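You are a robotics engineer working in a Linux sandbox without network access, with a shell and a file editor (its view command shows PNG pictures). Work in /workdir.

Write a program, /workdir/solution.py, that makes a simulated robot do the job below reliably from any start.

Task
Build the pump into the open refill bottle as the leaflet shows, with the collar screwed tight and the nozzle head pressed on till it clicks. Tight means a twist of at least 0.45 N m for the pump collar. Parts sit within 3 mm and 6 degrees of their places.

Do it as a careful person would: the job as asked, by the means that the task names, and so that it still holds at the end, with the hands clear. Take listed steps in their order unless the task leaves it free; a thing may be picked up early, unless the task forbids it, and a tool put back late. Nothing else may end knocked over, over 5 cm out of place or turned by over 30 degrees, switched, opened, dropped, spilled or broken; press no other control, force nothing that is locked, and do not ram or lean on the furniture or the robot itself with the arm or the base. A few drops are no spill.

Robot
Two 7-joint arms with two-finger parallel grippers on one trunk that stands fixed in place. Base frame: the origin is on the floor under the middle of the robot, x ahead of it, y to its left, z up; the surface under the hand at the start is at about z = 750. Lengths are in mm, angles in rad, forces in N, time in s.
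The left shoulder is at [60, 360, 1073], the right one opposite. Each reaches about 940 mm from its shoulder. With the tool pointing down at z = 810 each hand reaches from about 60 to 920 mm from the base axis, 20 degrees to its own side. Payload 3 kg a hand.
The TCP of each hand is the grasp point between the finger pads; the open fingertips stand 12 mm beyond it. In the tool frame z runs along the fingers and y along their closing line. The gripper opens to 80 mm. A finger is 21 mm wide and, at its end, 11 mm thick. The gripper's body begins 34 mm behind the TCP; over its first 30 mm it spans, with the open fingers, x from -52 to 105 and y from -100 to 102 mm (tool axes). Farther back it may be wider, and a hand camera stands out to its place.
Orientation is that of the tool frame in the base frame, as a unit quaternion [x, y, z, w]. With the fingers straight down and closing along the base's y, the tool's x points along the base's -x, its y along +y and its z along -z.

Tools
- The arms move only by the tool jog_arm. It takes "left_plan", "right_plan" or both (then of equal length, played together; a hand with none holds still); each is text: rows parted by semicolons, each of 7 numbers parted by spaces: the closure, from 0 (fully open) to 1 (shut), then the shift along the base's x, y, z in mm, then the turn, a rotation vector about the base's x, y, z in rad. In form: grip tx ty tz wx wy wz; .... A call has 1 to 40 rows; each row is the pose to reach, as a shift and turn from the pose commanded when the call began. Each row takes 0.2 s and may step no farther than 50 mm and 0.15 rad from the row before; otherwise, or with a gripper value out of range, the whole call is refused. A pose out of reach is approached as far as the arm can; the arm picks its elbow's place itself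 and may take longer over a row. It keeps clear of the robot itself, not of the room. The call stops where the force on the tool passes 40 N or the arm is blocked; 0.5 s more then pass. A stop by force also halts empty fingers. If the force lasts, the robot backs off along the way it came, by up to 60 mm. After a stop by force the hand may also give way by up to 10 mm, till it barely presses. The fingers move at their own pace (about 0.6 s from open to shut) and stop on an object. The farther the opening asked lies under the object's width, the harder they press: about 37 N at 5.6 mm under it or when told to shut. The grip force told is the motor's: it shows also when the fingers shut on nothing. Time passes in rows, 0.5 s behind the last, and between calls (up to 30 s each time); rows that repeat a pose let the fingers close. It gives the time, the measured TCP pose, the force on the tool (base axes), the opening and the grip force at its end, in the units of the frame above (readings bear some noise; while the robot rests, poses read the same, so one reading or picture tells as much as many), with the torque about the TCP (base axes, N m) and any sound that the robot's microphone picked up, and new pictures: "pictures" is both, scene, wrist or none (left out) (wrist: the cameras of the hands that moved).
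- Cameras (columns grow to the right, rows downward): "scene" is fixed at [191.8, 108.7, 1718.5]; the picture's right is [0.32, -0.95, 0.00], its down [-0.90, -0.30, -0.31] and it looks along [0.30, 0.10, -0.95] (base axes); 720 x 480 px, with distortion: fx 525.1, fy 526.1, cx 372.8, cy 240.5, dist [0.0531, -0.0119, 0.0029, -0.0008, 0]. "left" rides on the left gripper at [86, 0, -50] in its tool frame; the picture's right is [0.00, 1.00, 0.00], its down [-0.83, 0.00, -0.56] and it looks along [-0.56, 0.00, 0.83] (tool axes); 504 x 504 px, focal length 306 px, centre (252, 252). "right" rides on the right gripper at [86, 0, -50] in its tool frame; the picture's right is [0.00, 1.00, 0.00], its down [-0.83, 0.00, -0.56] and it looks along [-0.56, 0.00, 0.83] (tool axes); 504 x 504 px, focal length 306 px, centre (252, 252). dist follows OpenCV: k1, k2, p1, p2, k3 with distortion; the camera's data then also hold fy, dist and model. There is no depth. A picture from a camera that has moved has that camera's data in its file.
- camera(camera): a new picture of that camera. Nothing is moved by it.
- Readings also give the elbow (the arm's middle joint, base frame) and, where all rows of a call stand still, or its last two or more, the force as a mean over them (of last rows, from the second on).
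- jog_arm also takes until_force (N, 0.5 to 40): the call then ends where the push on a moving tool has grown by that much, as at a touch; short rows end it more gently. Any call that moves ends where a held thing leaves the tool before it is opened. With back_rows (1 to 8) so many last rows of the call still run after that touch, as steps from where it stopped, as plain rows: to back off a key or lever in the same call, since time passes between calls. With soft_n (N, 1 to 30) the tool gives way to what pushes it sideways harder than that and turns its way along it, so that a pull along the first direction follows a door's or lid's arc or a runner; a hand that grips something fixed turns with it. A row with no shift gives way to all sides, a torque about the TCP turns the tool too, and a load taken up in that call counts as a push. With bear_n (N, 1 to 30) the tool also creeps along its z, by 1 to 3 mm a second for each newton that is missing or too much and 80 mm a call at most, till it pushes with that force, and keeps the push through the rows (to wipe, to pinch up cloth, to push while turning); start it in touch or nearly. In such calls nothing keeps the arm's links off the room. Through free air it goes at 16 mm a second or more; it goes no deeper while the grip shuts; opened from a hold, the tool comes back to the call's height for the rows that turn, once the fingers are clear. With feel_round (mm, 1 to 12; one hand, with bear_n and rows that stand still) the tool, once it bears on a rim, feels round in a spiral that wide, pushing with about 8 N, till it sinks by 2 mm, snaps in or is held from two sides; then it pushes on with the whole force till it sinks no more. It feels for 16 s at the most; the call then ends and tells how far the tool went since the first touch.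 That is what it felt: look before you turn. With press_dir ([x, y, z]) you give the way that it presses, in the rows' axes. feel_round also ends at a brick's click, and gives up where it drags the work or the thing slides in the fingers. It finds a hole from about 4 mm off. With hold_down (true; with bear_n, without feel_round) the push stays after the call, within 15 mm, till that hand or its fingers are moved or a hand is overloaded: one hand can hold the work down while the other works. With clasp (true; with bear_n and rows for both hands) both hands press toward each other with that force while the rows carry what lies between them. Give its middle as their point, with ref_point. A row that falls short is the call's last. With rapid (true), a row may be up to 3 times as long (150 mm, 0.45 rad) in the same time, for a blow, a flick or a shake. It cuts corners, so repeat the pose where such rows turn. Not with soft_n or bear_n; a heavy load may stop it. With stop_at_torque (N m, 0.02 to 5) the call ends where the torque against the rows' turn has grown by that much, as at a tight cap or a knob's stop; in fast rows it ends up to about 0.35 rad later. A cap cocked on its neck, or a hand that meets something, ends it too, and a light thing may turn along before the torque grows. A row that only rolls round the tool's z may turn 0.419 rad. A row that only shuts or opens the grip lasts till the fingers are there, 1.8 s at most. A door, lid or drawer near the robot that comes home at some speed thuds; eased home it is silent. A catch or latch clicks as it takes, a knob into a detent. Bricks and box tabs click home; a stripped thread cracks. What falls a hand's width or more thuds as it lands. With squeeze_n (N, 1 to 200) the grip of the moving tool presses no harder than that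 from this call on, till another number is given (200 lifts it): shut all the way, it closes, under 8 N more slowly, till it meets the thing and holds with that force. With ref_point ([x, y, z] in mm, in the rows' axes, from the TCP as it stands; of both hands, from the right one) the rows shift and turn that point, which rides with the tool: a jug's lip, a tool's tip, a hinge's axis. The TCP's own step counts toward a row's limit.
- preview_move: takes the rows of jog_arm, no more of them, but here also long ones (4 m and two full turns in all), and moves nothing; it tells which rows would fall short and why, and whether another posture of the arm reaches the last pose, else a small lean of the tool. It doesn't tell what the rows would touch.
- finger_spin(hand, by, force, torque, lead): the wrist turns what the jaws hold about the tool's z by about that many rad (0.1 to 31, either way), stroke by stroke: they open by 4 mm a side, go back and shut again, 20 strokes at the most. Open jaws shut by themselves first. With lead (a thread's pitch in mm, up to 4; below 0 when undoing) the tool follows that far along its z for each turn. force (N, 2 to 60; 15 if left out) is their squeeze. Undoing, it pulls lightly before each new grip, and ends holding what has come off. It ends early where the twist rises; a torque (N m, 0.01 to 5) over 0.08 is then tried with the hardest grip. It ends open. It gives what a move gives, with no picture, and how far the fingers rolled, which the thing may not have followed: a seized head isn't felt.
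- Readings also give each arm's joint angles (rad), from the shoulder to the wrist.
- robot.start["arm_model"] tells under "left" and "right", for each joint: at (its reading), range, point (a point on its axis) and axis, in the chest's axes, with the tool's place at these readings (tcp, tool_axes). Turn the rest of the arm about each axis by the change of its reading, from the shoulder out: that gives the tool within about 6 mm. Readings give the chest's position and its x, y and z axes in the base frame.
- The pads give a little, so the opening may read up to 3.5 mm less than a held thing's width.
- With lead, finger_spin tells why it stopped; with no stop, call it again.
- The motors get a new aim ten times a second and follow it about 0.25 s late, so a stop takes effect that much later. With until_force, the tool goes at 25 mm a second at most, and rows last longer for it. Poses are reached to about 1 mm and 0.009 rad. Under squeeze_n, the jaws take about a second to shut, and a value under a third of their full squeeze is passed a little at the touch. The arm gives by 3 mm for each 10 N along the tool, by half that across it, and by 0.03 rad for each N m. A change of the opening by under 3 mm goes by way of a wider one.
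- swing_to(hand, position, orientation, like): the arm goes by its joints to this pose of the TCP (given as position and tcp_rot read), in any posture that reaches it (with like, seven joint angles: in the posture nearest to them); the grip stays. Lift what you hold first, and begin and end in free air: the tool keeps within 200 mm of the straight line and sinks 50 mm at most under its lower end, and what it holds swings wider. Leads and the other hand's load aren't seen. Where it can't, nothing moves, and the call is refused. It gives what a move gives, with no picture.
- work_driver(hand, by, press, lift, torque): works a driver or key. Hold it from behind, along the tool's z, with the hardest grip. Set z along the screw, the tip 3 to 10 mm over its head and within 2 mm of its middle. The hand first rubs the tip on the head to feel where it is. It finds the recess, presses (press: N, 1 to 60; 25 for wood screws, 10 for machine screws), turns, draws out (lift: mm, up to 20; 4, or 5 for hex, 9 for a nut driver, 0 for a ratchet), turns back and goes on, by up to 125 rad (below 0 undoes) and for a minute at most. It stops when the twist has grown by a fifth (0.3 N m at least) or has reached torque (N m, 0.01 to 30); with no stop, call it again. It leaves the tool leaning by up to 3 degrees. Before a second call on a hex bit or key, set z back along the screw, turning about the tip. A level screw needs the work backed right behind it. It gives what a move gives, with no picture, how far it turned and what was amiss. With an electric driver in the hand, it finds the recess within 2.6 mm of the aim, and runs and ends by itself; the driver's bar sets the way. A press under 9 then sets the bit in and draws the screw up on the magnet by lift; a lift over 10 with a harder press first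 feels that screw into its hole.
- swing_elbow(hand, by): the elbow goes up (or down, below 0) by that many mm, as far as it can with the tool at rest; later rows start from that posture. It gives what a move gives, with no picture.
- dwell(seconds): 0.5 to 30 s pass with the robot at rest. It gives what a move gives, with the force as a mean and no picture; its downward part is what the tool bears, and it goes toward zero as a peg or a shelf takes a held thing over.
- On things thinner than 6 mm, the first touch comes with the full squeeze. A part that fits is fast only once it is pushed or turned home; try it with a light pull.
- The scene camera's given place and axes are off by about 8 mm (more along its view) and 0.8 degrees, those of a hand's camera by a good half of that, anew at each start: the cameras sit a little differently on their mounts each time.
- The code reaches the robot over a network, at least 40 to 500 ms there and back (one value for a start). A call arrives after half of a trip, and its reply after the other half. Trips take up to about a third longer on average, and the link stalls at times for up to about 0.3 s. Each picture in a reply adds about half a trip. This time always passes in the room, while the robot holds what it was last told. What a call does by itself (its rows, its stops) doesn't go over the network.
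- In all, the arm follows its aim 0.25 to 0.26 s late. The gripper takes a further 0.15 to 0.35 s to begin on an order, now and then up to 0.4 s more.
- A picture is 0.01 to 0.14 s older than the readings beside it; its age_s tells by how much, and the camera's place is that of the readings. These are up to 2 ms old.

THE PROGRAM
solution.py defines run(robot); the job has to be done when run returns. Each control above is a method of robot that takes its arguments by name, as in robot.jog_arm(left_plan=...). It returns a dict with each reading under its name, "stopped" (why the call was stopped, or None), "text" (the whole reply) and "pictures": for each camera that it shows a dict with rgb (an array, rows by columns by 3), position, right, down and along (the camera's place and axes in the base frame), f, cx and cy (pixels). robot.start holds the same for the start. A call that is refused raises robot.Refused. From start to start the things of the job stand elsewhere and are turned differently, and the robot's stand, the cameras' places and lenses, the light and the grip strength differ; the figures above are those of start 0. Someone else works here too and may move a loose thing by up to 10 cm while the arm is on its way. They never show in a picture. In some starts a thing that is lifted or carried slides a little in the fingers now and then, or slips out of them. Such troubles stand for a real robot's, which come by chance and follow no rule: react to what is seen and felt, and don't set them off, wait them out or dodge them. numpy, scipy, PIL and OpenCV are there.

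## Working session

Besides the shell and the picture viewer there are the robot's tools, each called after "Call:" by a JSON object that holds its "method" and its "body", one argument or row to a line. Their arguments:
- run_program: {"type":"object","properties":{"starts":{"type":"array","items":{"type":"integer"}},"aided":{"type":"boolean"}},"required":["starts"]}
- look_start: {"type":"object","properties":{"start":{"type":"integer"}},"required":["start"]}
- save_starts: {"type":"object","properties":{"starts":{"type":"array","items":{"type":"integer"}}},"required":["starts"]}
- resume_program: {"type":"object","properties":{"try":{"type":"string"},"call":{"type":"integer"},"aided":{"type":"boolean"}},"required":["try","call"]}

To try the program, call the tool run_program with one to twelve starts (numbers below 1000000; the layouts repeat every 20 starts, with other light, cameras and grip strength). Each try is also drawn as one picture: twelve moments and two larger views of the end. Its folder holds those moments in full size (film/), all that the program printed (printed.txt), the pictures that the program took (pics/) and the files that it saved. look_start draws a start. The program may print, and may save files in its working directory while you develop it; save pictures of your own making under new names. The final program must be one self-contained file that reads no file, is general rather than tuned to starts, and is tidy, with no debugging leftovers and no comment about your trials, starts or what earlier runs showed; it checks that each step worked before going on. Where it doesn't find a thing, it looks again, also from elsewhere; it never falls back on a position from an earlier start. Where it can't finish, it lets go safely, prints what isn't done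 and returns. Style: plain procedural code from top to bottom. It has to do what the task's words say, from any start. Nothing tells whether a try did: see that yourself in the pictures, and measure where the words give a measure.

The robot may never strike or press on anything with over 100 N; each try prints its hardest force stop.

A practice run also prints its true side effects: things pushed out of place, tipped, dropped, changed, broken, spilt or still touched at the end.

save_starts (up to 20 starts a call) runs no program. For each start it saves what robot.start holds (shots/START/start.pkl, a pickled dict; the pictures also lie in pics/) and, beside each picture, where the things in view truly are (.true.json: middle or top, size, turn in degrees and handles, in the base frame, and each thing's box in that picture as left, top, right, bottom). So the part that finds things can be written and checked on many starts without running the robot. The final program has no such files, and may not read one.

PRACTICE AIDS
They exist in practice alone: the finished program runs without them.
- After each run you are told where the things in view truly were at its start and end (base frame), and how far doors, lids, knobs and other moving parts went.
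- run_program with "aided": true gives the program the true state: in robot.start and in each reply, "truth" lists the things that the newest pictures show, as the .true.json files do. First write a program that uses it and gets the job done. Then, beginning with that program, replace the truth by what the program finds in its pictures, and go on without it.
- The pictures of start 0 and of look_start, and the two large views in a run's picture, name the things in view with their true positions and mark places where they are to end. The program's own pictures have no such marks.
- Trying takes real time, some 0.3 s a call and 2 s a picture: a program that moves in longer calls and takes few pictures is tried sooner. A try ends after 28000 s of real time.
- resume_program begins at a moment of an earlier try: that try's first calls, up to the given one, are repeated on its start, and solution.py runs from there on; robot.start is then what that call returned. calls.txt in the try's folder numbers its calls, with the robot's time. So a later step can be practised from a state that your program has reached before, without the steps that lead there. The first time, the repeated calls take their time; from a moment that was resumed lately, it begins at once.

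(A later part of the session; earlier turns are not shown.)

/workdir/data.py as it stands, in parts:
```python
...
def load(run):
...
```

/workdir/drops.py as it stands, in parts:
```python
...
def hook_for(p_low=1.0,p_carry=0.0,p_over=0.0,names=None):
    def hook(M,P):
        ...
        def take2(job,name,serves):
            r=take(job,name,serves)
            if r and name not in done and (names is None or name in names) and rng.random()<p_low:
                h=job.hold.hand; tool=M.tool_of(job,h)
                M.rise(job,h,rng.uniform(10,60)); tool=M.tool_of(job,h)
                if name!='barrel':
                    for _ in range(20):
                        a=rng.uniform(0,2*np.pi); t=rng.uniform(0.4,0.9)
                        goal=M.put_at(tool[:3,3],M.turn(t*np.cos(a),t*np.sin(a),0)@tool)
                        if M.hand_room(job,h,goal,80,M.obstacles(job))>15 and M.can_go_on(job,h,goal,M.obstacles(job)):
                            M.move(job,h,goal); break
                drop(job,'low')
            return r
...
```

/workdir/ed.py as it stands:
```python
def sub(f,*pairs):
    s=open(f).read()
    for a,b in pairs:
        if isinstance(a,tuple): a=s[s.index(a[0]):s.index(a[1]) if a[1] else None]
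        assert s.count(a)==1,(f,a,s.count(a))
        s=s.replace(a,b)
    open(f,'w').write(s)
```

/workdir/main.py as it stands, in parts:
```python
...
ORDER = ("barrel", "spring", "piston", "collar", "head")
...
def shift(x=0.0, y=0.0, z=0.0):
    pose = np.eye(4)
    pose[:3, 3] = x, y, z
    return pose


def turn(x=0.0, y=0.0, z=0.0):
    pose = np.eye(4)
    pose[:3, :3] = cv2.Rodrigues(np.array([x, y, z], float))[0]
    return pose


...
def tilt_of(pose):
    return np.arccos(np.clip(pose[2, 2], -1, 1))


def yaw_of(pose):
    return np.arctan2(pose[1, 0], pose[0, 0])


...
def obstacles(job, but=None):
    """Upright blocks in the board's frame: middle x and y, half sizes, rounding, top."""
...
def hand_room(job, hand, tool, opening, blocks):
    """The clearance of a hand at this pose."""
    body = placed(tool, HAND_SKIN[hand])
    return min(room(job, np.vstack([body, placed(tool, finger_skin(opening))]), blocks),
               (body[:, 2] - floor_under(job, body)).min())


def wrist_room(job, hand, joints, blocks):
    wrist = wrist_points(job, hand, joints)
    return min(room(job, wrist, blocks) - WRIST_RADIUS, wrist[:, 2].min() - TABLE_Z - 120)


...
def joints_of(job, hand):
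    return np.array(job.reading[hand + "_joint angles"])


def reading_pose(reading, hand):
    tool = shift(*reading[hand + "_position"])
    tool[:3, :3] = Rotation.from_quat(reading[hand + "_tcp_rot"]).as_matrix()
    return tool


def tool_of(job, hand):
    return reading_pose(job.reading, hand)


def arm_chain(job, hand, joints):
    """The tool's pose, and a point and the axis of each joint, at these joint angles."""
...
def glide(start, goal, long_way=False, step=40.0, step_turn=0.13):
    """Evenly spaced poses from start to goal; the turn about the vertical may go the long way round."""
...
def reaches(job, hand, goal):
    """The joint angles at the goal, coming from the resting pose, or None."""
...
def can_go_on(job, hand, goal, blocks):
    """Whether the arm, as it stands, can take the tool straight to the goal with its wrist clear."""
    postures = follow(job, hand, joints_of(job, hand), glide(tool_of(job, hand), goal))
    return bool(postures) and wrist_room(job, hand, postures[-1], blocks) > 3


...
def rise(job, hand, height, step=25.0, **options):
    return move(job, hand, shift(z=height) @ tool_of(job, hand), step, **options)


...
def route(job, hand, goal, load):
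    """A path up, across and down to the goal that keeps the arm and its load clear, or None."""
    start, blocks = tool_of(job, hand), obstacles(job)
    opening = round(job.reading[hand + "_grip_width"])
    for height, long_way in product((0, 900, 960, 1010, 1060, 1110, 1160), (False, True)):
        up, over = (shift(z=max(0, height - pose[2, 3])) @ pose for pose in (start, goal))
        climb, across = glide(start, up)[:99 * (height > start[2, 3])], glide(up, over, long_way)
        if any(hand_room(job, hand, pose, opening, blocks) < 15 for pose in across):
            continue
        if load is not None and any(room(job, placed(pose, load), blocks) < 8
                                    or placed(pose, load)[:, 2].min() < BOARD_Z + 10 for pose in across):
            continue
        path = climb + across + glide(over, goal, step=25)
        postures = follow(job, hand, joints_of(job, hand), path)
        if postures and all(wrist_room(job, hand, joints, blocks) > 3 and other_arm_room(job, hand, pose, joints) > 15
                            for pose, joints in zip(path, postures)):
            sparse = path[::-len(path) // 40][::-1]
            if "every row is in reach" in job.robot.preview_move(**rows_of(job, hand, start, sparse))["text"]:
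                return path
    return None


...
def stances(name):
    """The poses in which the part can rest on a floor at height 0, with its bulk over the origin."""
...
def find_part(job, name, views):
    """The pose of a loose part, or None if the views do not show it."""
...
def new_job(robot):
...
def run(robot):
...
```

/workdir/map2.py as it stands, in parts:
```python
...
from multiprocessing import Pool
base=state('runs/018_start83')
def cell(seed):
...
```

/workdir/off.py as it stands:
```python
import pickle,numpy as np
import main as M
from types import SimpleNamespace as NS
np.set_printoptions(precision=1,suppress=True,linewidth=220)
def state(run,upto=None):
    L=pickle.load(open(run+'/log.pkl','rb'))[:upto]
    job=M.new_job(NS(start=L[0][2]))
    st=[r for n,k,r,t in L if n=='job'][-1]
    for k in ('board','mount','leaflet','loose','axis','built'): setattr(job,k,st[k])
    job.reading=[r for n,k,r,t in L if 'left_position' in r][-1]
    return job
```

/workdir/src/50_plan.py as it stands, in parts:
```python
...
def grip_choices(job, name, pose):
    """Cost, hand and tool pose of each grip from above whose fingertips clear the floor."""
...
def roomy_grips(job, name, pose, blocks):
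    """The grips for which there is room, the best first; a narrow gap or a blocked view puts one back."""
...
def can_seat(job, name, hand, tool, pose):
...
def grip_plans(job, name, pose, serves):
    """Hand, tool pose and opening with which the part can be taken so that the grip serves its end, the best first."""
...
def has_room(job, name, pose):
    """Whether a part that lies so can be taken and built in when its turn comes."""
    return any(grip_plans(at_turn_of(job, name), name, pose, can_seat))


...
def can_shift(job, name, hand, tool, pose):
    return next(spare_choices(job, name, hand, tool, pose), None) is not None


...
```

```bash
cd /workdir; export OMP_NUM_THREADS=1; cat > t1.py <<'E'
from off import *
import time
base=state('runs/018_start83')
for name in ('collar',):
    job=NS(**vars(base)); bx,by=483,29; job.board=M.shift(bx,by); job.leaflet=M.shift(bx+220,by); job.axis=np.array([bx+10.,by]); job.loose={}; job.built=list(M.ORDER[:M.ORDER.index(name)]); job.bad_grips=[]
    st=[s for s in M.stances(name) if s[2,2]<-0.7]
    p=M.shift(bx+30,by-140,756)@st[0]
    t=time.time(); g=list(M.roomy_grips(job,name,p,M.obstacles(job))); print(len(g),time.time()-t)
    for h,tool,o in g:
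        if np.degrees(M.tilt_of(tool))<155:
            t=time.time(); print(h,tool[:3,3],round(np.degrees(M.tilt_of(tool))),round(np.degrees(M.yaw_of(tool))),round(tool[2,0],1),o,M.can_shift(job,name,h,tool,p),round(time.time()-t,2),end=' | ')
E
python t1.py | cut -c1-2500
```

```text
184 3.2748777866363525
right [ 513.  -111.   793.6] 150 -135 -0.5 66.0 True 0.05 | right [ 513.  -111.   793.6] 150 -120 -0.5 66.0 True 0.04 | right [ 513.  -111.   793.6] 150 -105 -0.5 66.0 True 0.04 | right [ 513.  -111.   793.6] 150 150 0.5 66.0 False 0.29 | right [ 513.  -111.   793.6] 150 -90 -0.5 66.0 True 0.13 | right [ 513.  -111.   793.6] 150 135 0.5 66.0 False 0.29 | right [ 513.  -111.   793.6] 150 -75 -0.5 66.0 True 0.14 | right [ 513.  -111.   793.6] 150 120 0.5 66.0 False 0.29 | right [ 513.  -111.   793.6] 150 -60 -0.5 66.0 True 0.15 | right [ 513.  -111.   793.6] 150 -45 -0.5 66.0 True 0.14 | right [ 513.  -111.   793.6] 150 90 0.5 66.0 False 0.31 | right [ 513.  -111.   793.9] 140 165 0.6 66.0 False 0.27 | right [ 513.  -111.   793.6] 150 105 0.5 66.0 False 0.31 | right [ 513.  -111.   793.9] 140 150 0.6 66.0 False 0.29 | right [ 513.  -111.   793.6] 150 60 0.5 66.0 False 0.32 | right [ 513.  -111.   793.6] 150 45 0.5 66.0 False 0.26 | right [ 513.  -111.   793.6] 150 165 0.5 66.0 False 0.26 | right [ 513.  -111.   793.9] 140 135 0.6 66.0 False 0.27 | right [ 513.  -111.   793.6] 150 75 0.5 66.0 False 0.25 | right [ 513.  -111.   793.9] 140 120 0.6 66.0 False 0.26 | right [ 513.  -111.   793.9] 140 105 0.6 66.0 False 0.26 | left [ 513.  -111.   793.6] 150 120 0.5 66.0 False 0.3 | right [ 513.  -111.   793.9] 140 90 0.6 66.0 False 0.3 | left [ 513.  -111.   793.6] 150 135 0.5 66.0 False 0.32 | left [ 513.  -111.   793.6] 150 90 0.5 66.0 False 0.3 | right [ 513.  -111.   793.9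] 140 75 0.6 66.0 False 0.3 | left [ 513.  -111.   793.6] 150 150 0.5 66.0 False 0.31 | right [ 513.  -111.   793.9] 140 60 0.6 66.0 False 0.29 | left [ 513.  -111.   793.6] 150 105 0.5 66.0 False 0.29 | right [ 513.  -111.   793.9] 140 45 0.6 66.0 False 0.29 | left [ 513.  -111.   793.6] 150 60 0.5 66.0 False 0.31 | left [ 513.  -111.   793.6] 150 75 0.5 66.0 False 0.31 | left [ 513.  -111.   793.6] 150 45 0.5 66.0 False 0.31 | right [ 513.  -111.   793.6] 150 -15 -0.5 66.0 True 0.13 | right [ 513.  -111.   793.6] 150 -30 -0.5 66.0 True 0.15 | left [ 513.  -111.   793.9] 140 120 0.6 66.0 False 0.29 | left [ 513.  -111.   793.9] 140 105 0.6 66.0 False 0.29 | left [ 513.  -111.   793.9] 140 135 0.6 66.0 False 0.3 | left [ 513.  -111.   793.9] 140 90 0.6 66.0 False 0.31 | left [ 513.  -111.   793.9] 140 150 0.6 66.0 False 0.31 | left [ 513.  -111.   793.9] 140 75 0.6 66.0 False 0.3 | left [ 513.  -111.   793.9] 140 60 0.6 66.0 False 0.31 | left [ 513.  -111.   793.9] 140 165 0.6 66.0 False 0.29
```

```bash
cd /workdir; python - <<'E'
from ed import sub
sub('drops.py',
 ("M.rise(job,h,rng.uniform(10,60)); tool=M.tool_of(job,h)","M.rise(job,h,rng.uniform(10,30) if name!='barrel' else -rng.uniform(0,20)); tool=M.tool_of(job,h)"),
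 ("for _ in range(20):","for _ in range(200):"),
 ("t=rng.uniform(0.4,0.9)","t=rng.uniform(1.0,1.5) if name in('collar','head') else rng.uniform(0.3,0.7)"),
 ("and M.can_go_on(job,h,goal,M.obstacles(job)):","and M.can_go_on(job,h,goal,M.obstacles(job)) and min(M.hand_room(job,h,g,80,M.obstacles(job)) for g in M.glide(tool,goal))>10:"))
E
cat > br2.sh <<'E'
#!/bin/bash
# events of a run with injected drops
grep -E "INJECT|find_part|False|None$|set_down|turn_spout|press_home|preview|Error|approach|heard: [^s]|stopped" $1/dev.txt | grep -vE "clicked False|as much as was asked|find_part.* t0\.0 .*TRUE.* t0 |^finish|spring_in" | cut -c1-${2:-135}
E
chmod +x br2.sh
```

```text
(no output)
```

Call:
{"method": "run_program", "body": {
  "starts": [116,117,118,105],
  "aided": true
}}

```text
start 116: the program ran to its end; ended at 1766 s after 867 calls; force stops 0; side effects: none; picture: runs/022_start116/film.png
truly, at the start (base frame, mm): pump barrel middle [490.0, 54.0, 782.0], turned -90.0 degrees; pump spring middle [495.0, -259.0, 776.0], turned 159.0 degrees; pump piston middle [588.0, -31.0, 782.0], turned 104.0 degrees; pump collar middle [344.0, -29.0, 771.0], turned 25.0 degrees; nozzle head middle [565.0, -279.0, 767.0], turned -74.0 degrees; long peg middle [593.0, -535.0, 795.0], turned -90.0 degrees; bottle brush middle [478.0, -595.0, 812.0], turned -90.0 degrees; short peg middle [518.0, -550.0, 780.0], turned -90.0 degrees; long peg middle [593.0, -595.0, 795.0], turned -90.0 degrees; washed cap middle [411.0, -535.0, 767.0], turned -90.0 degrees; peg board middle [503.0, -595.0, 764.0], turned -90.0 degrees; short peg middle [518.0, -640.0, 780.0], turned -90.0 degrees; long peg middle [593.0, -655.0, 795.0], turned -90.0 degrees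; washed cap middle [411.0, -595.0, 767.0], turned -90.0 degrees; washed cap middle [411.0, -655.0, 767.0], turned -90.0 degrees; refill bottle middle [493.0, -71.0, 826.0], turned -90.0 degrees
truly, at the end (base frame, mm): pump piston middle [420.0, -16.0, 918.0], turned -164.0 degrees; pump collar middle [434.0, -26.0, 896.0], turned 173.0 degrees; nozzle head middle [399.0, -17.0, 942.0], turned -116.0 degrees; bottle brush middle [478.0, -595.0, 812.0], turned -90.0 degrees; lens box middle [408.0, 435.0, 759.0], turned -86.0 degrees; washed cap middle [411.0, -535.0, 767.0], turned -90.0 degrees; wipes box middle [513.0, 430.0, 758.0], turned -95.0 degrees; short peg middle [518.0, -550.0, 780.0], turned -90.0 degrees; washed cap middle [411.0, -595.0, 767.0], turned -90.0 degrees; brown mailer right inner wall middle [446.0, 554.0, 751.0], turned to -0.0 degrees (shut 90.0, open 0.0); long peg middle [593.0, -535.0, 795.0], turned -90.0 degrees; long peg middle [593.0, -595.0, 795.0], turned -90.0 degrees; peg board middle [503.0, -595.0, 764.0], turned -90.0 degrees; brown mailer right outer wall middle [446.0, 618.0, 751.0], turned to -0.0 degrees (shut 90.0, open 0.0); washed cap middle [411.0, -655.0, 767.0], turned -90.0 degrees; short peg middle [518.0, -640.0, 780.0], turned -90.0 degrees
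truly, parts that move: brown mailer right inner wall turns from 90 (shut) to 0 (open) degrees: -0 at the start, -0 to -0 on the way, -0 at the end; brown mailer right outer wall turns from 90 (shut) to 0 (open) degrees: -0 at the start, -0 to -0 on the way, -0 at the end; brown mailer right wall top turns from 90 (shut) to 0 (open) degrees: -0 at the start, -0 to -0 on the way, -0 at the end
Not done: head; the head is nowhere to be seen
4 {'survey': 10, 'take': 15, 'check_': 6, 'lower_': 5, 'screw_': 1, 'press_': 0, 'set_do': 3, 'turn_s': 0} real 2270 cpu 825

start 117: the program ran to its end; ended at 871 s after 324 calls; force stops 0; side effects: none; picture: runs/022_start117/film.png
truly, at the start (base frame, mm): pump barrel middle [590.0, 104.0, 782.0], turned -90.0 degrees; pump spring middle [491.0, 94.0, 776.0], turned 178.0 degrees; pump piston middle [648.0, -98.0, 782.0], turned -149.0 degrees; pump collar middle [504.0, -209.0, 774.0], turned 112.0 degrees; nozzle head middle [663.0, -215.0, 767.0], turned 150.0 degrees; refill bottle middle [593.0, -21.0, 826.0], turned -90.0 degrees; bottle brush middle [578.0, -545.0, 812.0], turned -90.0 degrees; long peg middle [693.0, -485.0, 795.0], turned -90.0 degrees; short peg middle [618.0, -500.0, 780.0], turned -90.0 degrees; washed cap middle [511.0, -485.0, 767.0], turned -90.0 degrees; long peg middle [693.0, -545.0, 795.0], turned -90.0 degrees; pump board middle [583.0, -21.0, 766.0], turned -90.0 degrees; washed cap middle [511.0, -545.0, 767.0], turned -90.0 degrees; peg board middle [603.0, -545.0, 764.0], turned -90.0 degrees; short peg middle [618.0, -590.0, 780.0], turned -90.0 degrees; pump leaflet middle [859.0, -93.0, 883.0], turned -87.0 degrees
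truly, at the end (base frame, mm): pump barrel middle [593.0, -21.0, 839.0], turned 8.0 degrees; pump spring middle [592.0, -20.0, 880.0], turned -47.0 degrees; pump piston middle [679.0, -62.0, 763.0], turned 101.0 degrees; pump collar middle [504.0, -209.0, 774.0], turned 112.0 degrees; nozzle head middle [663.0, -215.0, 767.0], turned 150.0 degrees; bottle brush middle [578.0, -545.0, 812.0], turned -90.0 degrees; washed cap middle [511.0, -485.0, 767.0], turned -90.0 degrees; lens box middle [508.0, 485.0, 759.0], turned -86.0 degrees; washed cap middle [511.0, -545.0, 767.0], turned -90.0 degrees; short peg middle [618.0, -500.0, 780.0], turned -90.0 degrees; washed cap middle [511.0, -605.0, 767.0], turned -90.0 degrees; wipes box middle [613.0, 480.0, 758.0], turned -95.0 degrees
Not done: piston, collar, head; there is no room to grip the piston
2 {'survey': 4, 'take': 6, 'check_': 2, 'lower_': 2, 'screw_': 0, 'press_': 0, 'set_do': 0, 'turn_s': 0} real 1118 cpu 393

start 118: the program ran to its end; ended at 453 s after 219 calls; force stops 0; side effects: none; picture: runs/022_start118/film.png
truly, at the start (base frame, mm): pump barrel middle [490.0, 154.0, 782.0], turned -90.0 degrees; pump spring middle [564.0, 31.0, 776.0], turned -143.0 degrees; pump piston middle [363.0, 114.0, 782.0], turned -51.0 degrees; pump collar middle [365.0, 175.0, 774.0], turned 40.0 degrees; nozzle head middle [328.0, -17.0, 761.0], turned 94.0 degrees; refill bottle middle [493.0, 29.0, 826.0], turned -90.0 degrees; pump board middle [483.0, 29.0, 766.0], turned -90.0 degrees; pump leaflet middle [811.0, -85.0, 883.0], turned -73.0 degrees; wipes box middle [513.0, 530.0, 758.0], turned -95.0 degrees; lens box middle [408.0, 535.0, 759.0], turned -86.0 degrees
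truly, at the end (base frame, mm): pump barrel middle [493.0, 30.0, 839.0], turned 59.0 degrees; pump spring middle [567.0, 46.0, 776.0], turned -132.0 degrees; pump piston middle [363.0, 114.0, 782.0], turned -51.0 degrees; pump collar middle [365.0, 175.0, 774.0], turned 40.0 degrees; nozzle head middle [328.0, -17.0, 761.0], turned 94.0 degrees; bottle brush middle [478.0, -495.0, 812.0], turned -90.0 degrees; washed cap middle [411.0, -435.0, 767.0], turned -90.0 degrees; washed cap middle [411.0, -495.0, 767.0], turned -90.0 degrees; short peg middle [518.0, -450.0, 780.0], turned -90.0 degrees; washed cap middle [411.0, -555.0, 767.0], turned -90.0 degrees; long peg middle [593.0, -435.0, 795.0], turned -90.0 degrees; lens box middle [408.0, 535.0, 759.0], turned -86.0 degrees; short peg middle [518.0, -540.0, 780.0], turned -90.0 degrees; peg board middle [503.0, -495.0, 764.0], turned -90.0 degrees; long peg middle [593.0, -495.0, 795.0], turned -90.0 degrees; wipes box middle [513.0, 530.0, 758.0], turned -95.0 degrees
truly, parts that move: brown mailer right inner wall turns from 90 (shut) to 0 (open) degrees: -0 at the start, -0 to -0 on the way, -0 at the end; brown mailer right wall top turns from 90 (shut) to 0 (open) degrees: -0 at the start, -0 to -0 on the way, -0 at the end
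Not done: spring, piston, collar, head; there is no room to grip the spring
1 {'survey': 3, 'take': 4, 'check_': 1, 'lower_': 1, 'screw_': 0, 'press_': 0, 'set_do': 0, 'turn_s': 0} real 699 cpu 266

start 105: the program ran to its end; ended at 1161 s after 501 calls; force stops 0; side effects: none; picture: runs/022_start105/film.png
truly, at the start (base frame, mm): pump barrel middle [590.0, 204.0, 782.0], turned -90.0 degrees; pump spring middle [677.0, -150.0, 770.0], turned 68.0 degrees; pump piston middle [596.0, 161.0, 782.0], turned -175.0 degrees; pump collar middle [735.0, -155.0, 768.0], turned -173.0 degrees; nozzle head middle [581.0, -103.0, 767.0], turned -179.0 degrees; long peg middle [693.0, -385.0, 795.0], turned -90.0 degrees; bottle brush middle [578.0, -445.0, 812.0], turned -90.0 degrees; short peg middle [618.0, -400.0, 780.0], turned -90.0 degrees; long peg middle [693.0, -445.0, 795.0], turned -90.0 degrees; washed cap middle [511.0, -385.0, 767.0], turned -90.0 degrees; peg board middle [603.0, -445.0, 764.0], turned -90.0 degrees; short peg middle [618.0, -490.0, 780.0], turned -90.0 degrees; long peg middle [693.0, -505.0, 795.0], turned -90.0 degrees; washed cap middle [511.0, -445.0, 767.0], turned -90.0 degrees; refill bottle middle [593.0, 79.0, 826.0], turned -90.0 degrees; washed cap middle [511.0, -505.0, 767.0], turned -90.0 degrees
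truly, at the end (base frame, mm): pump barrel middle [591.0, 79.0, 839.0], turned 46.0 degrees; pump spring middle [591.0, 79.0, 880.0], turned 37.0 degrees; pump piston middle [613.0, 185.0, 763.0], turned 126.0 degrees; pump collar middle [735.0, -155.0, 768.0], turned -172.0 degrees; nozzle head middle [581.0, -102.0, 767.0], turned -178.0 degrees; bottle brush middle [578.0, -445.0, 812.0], turned -90.0 degrees; washed cap middle [511.0, -385.0, 767.0], turned -90.0 degrees; washed cap middle [511.0, -445.0, 767.0], turned -90.0 degrees; washed cap middle [511.0, -505.0, 767.0], turned -90.0 degrees; short peg middle [618.0, -400.0, 780.0], turned -90.0 degrees; short peg middle [618.0, -490.0, 780.0], turned -90.0 degrees; lens box middle [508.0, 585.0, 759.0], turned -86.0 degrees; peg board middle [603.0, -445.0, 764.0], turned -90.0 degrees; long peg middle [693.0, -385.0, 795.0], turned -90.0 degrees
truly, parts that move: brown mailer right inner wall turns from 90 (shut) to 0 (open) degrees: -0 at the start, -0 to -0 on the way, -0 at the end
Not done: piston, collar, head; there is no room to grip the piston
2 {'survey': 8, 'take': 11, 'check_': 2, 'lower_': 2, 'screw_': 0, 'press_': 0, 'set_do': 1, 'turn_s': 0} real 1448 cpu 517
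```

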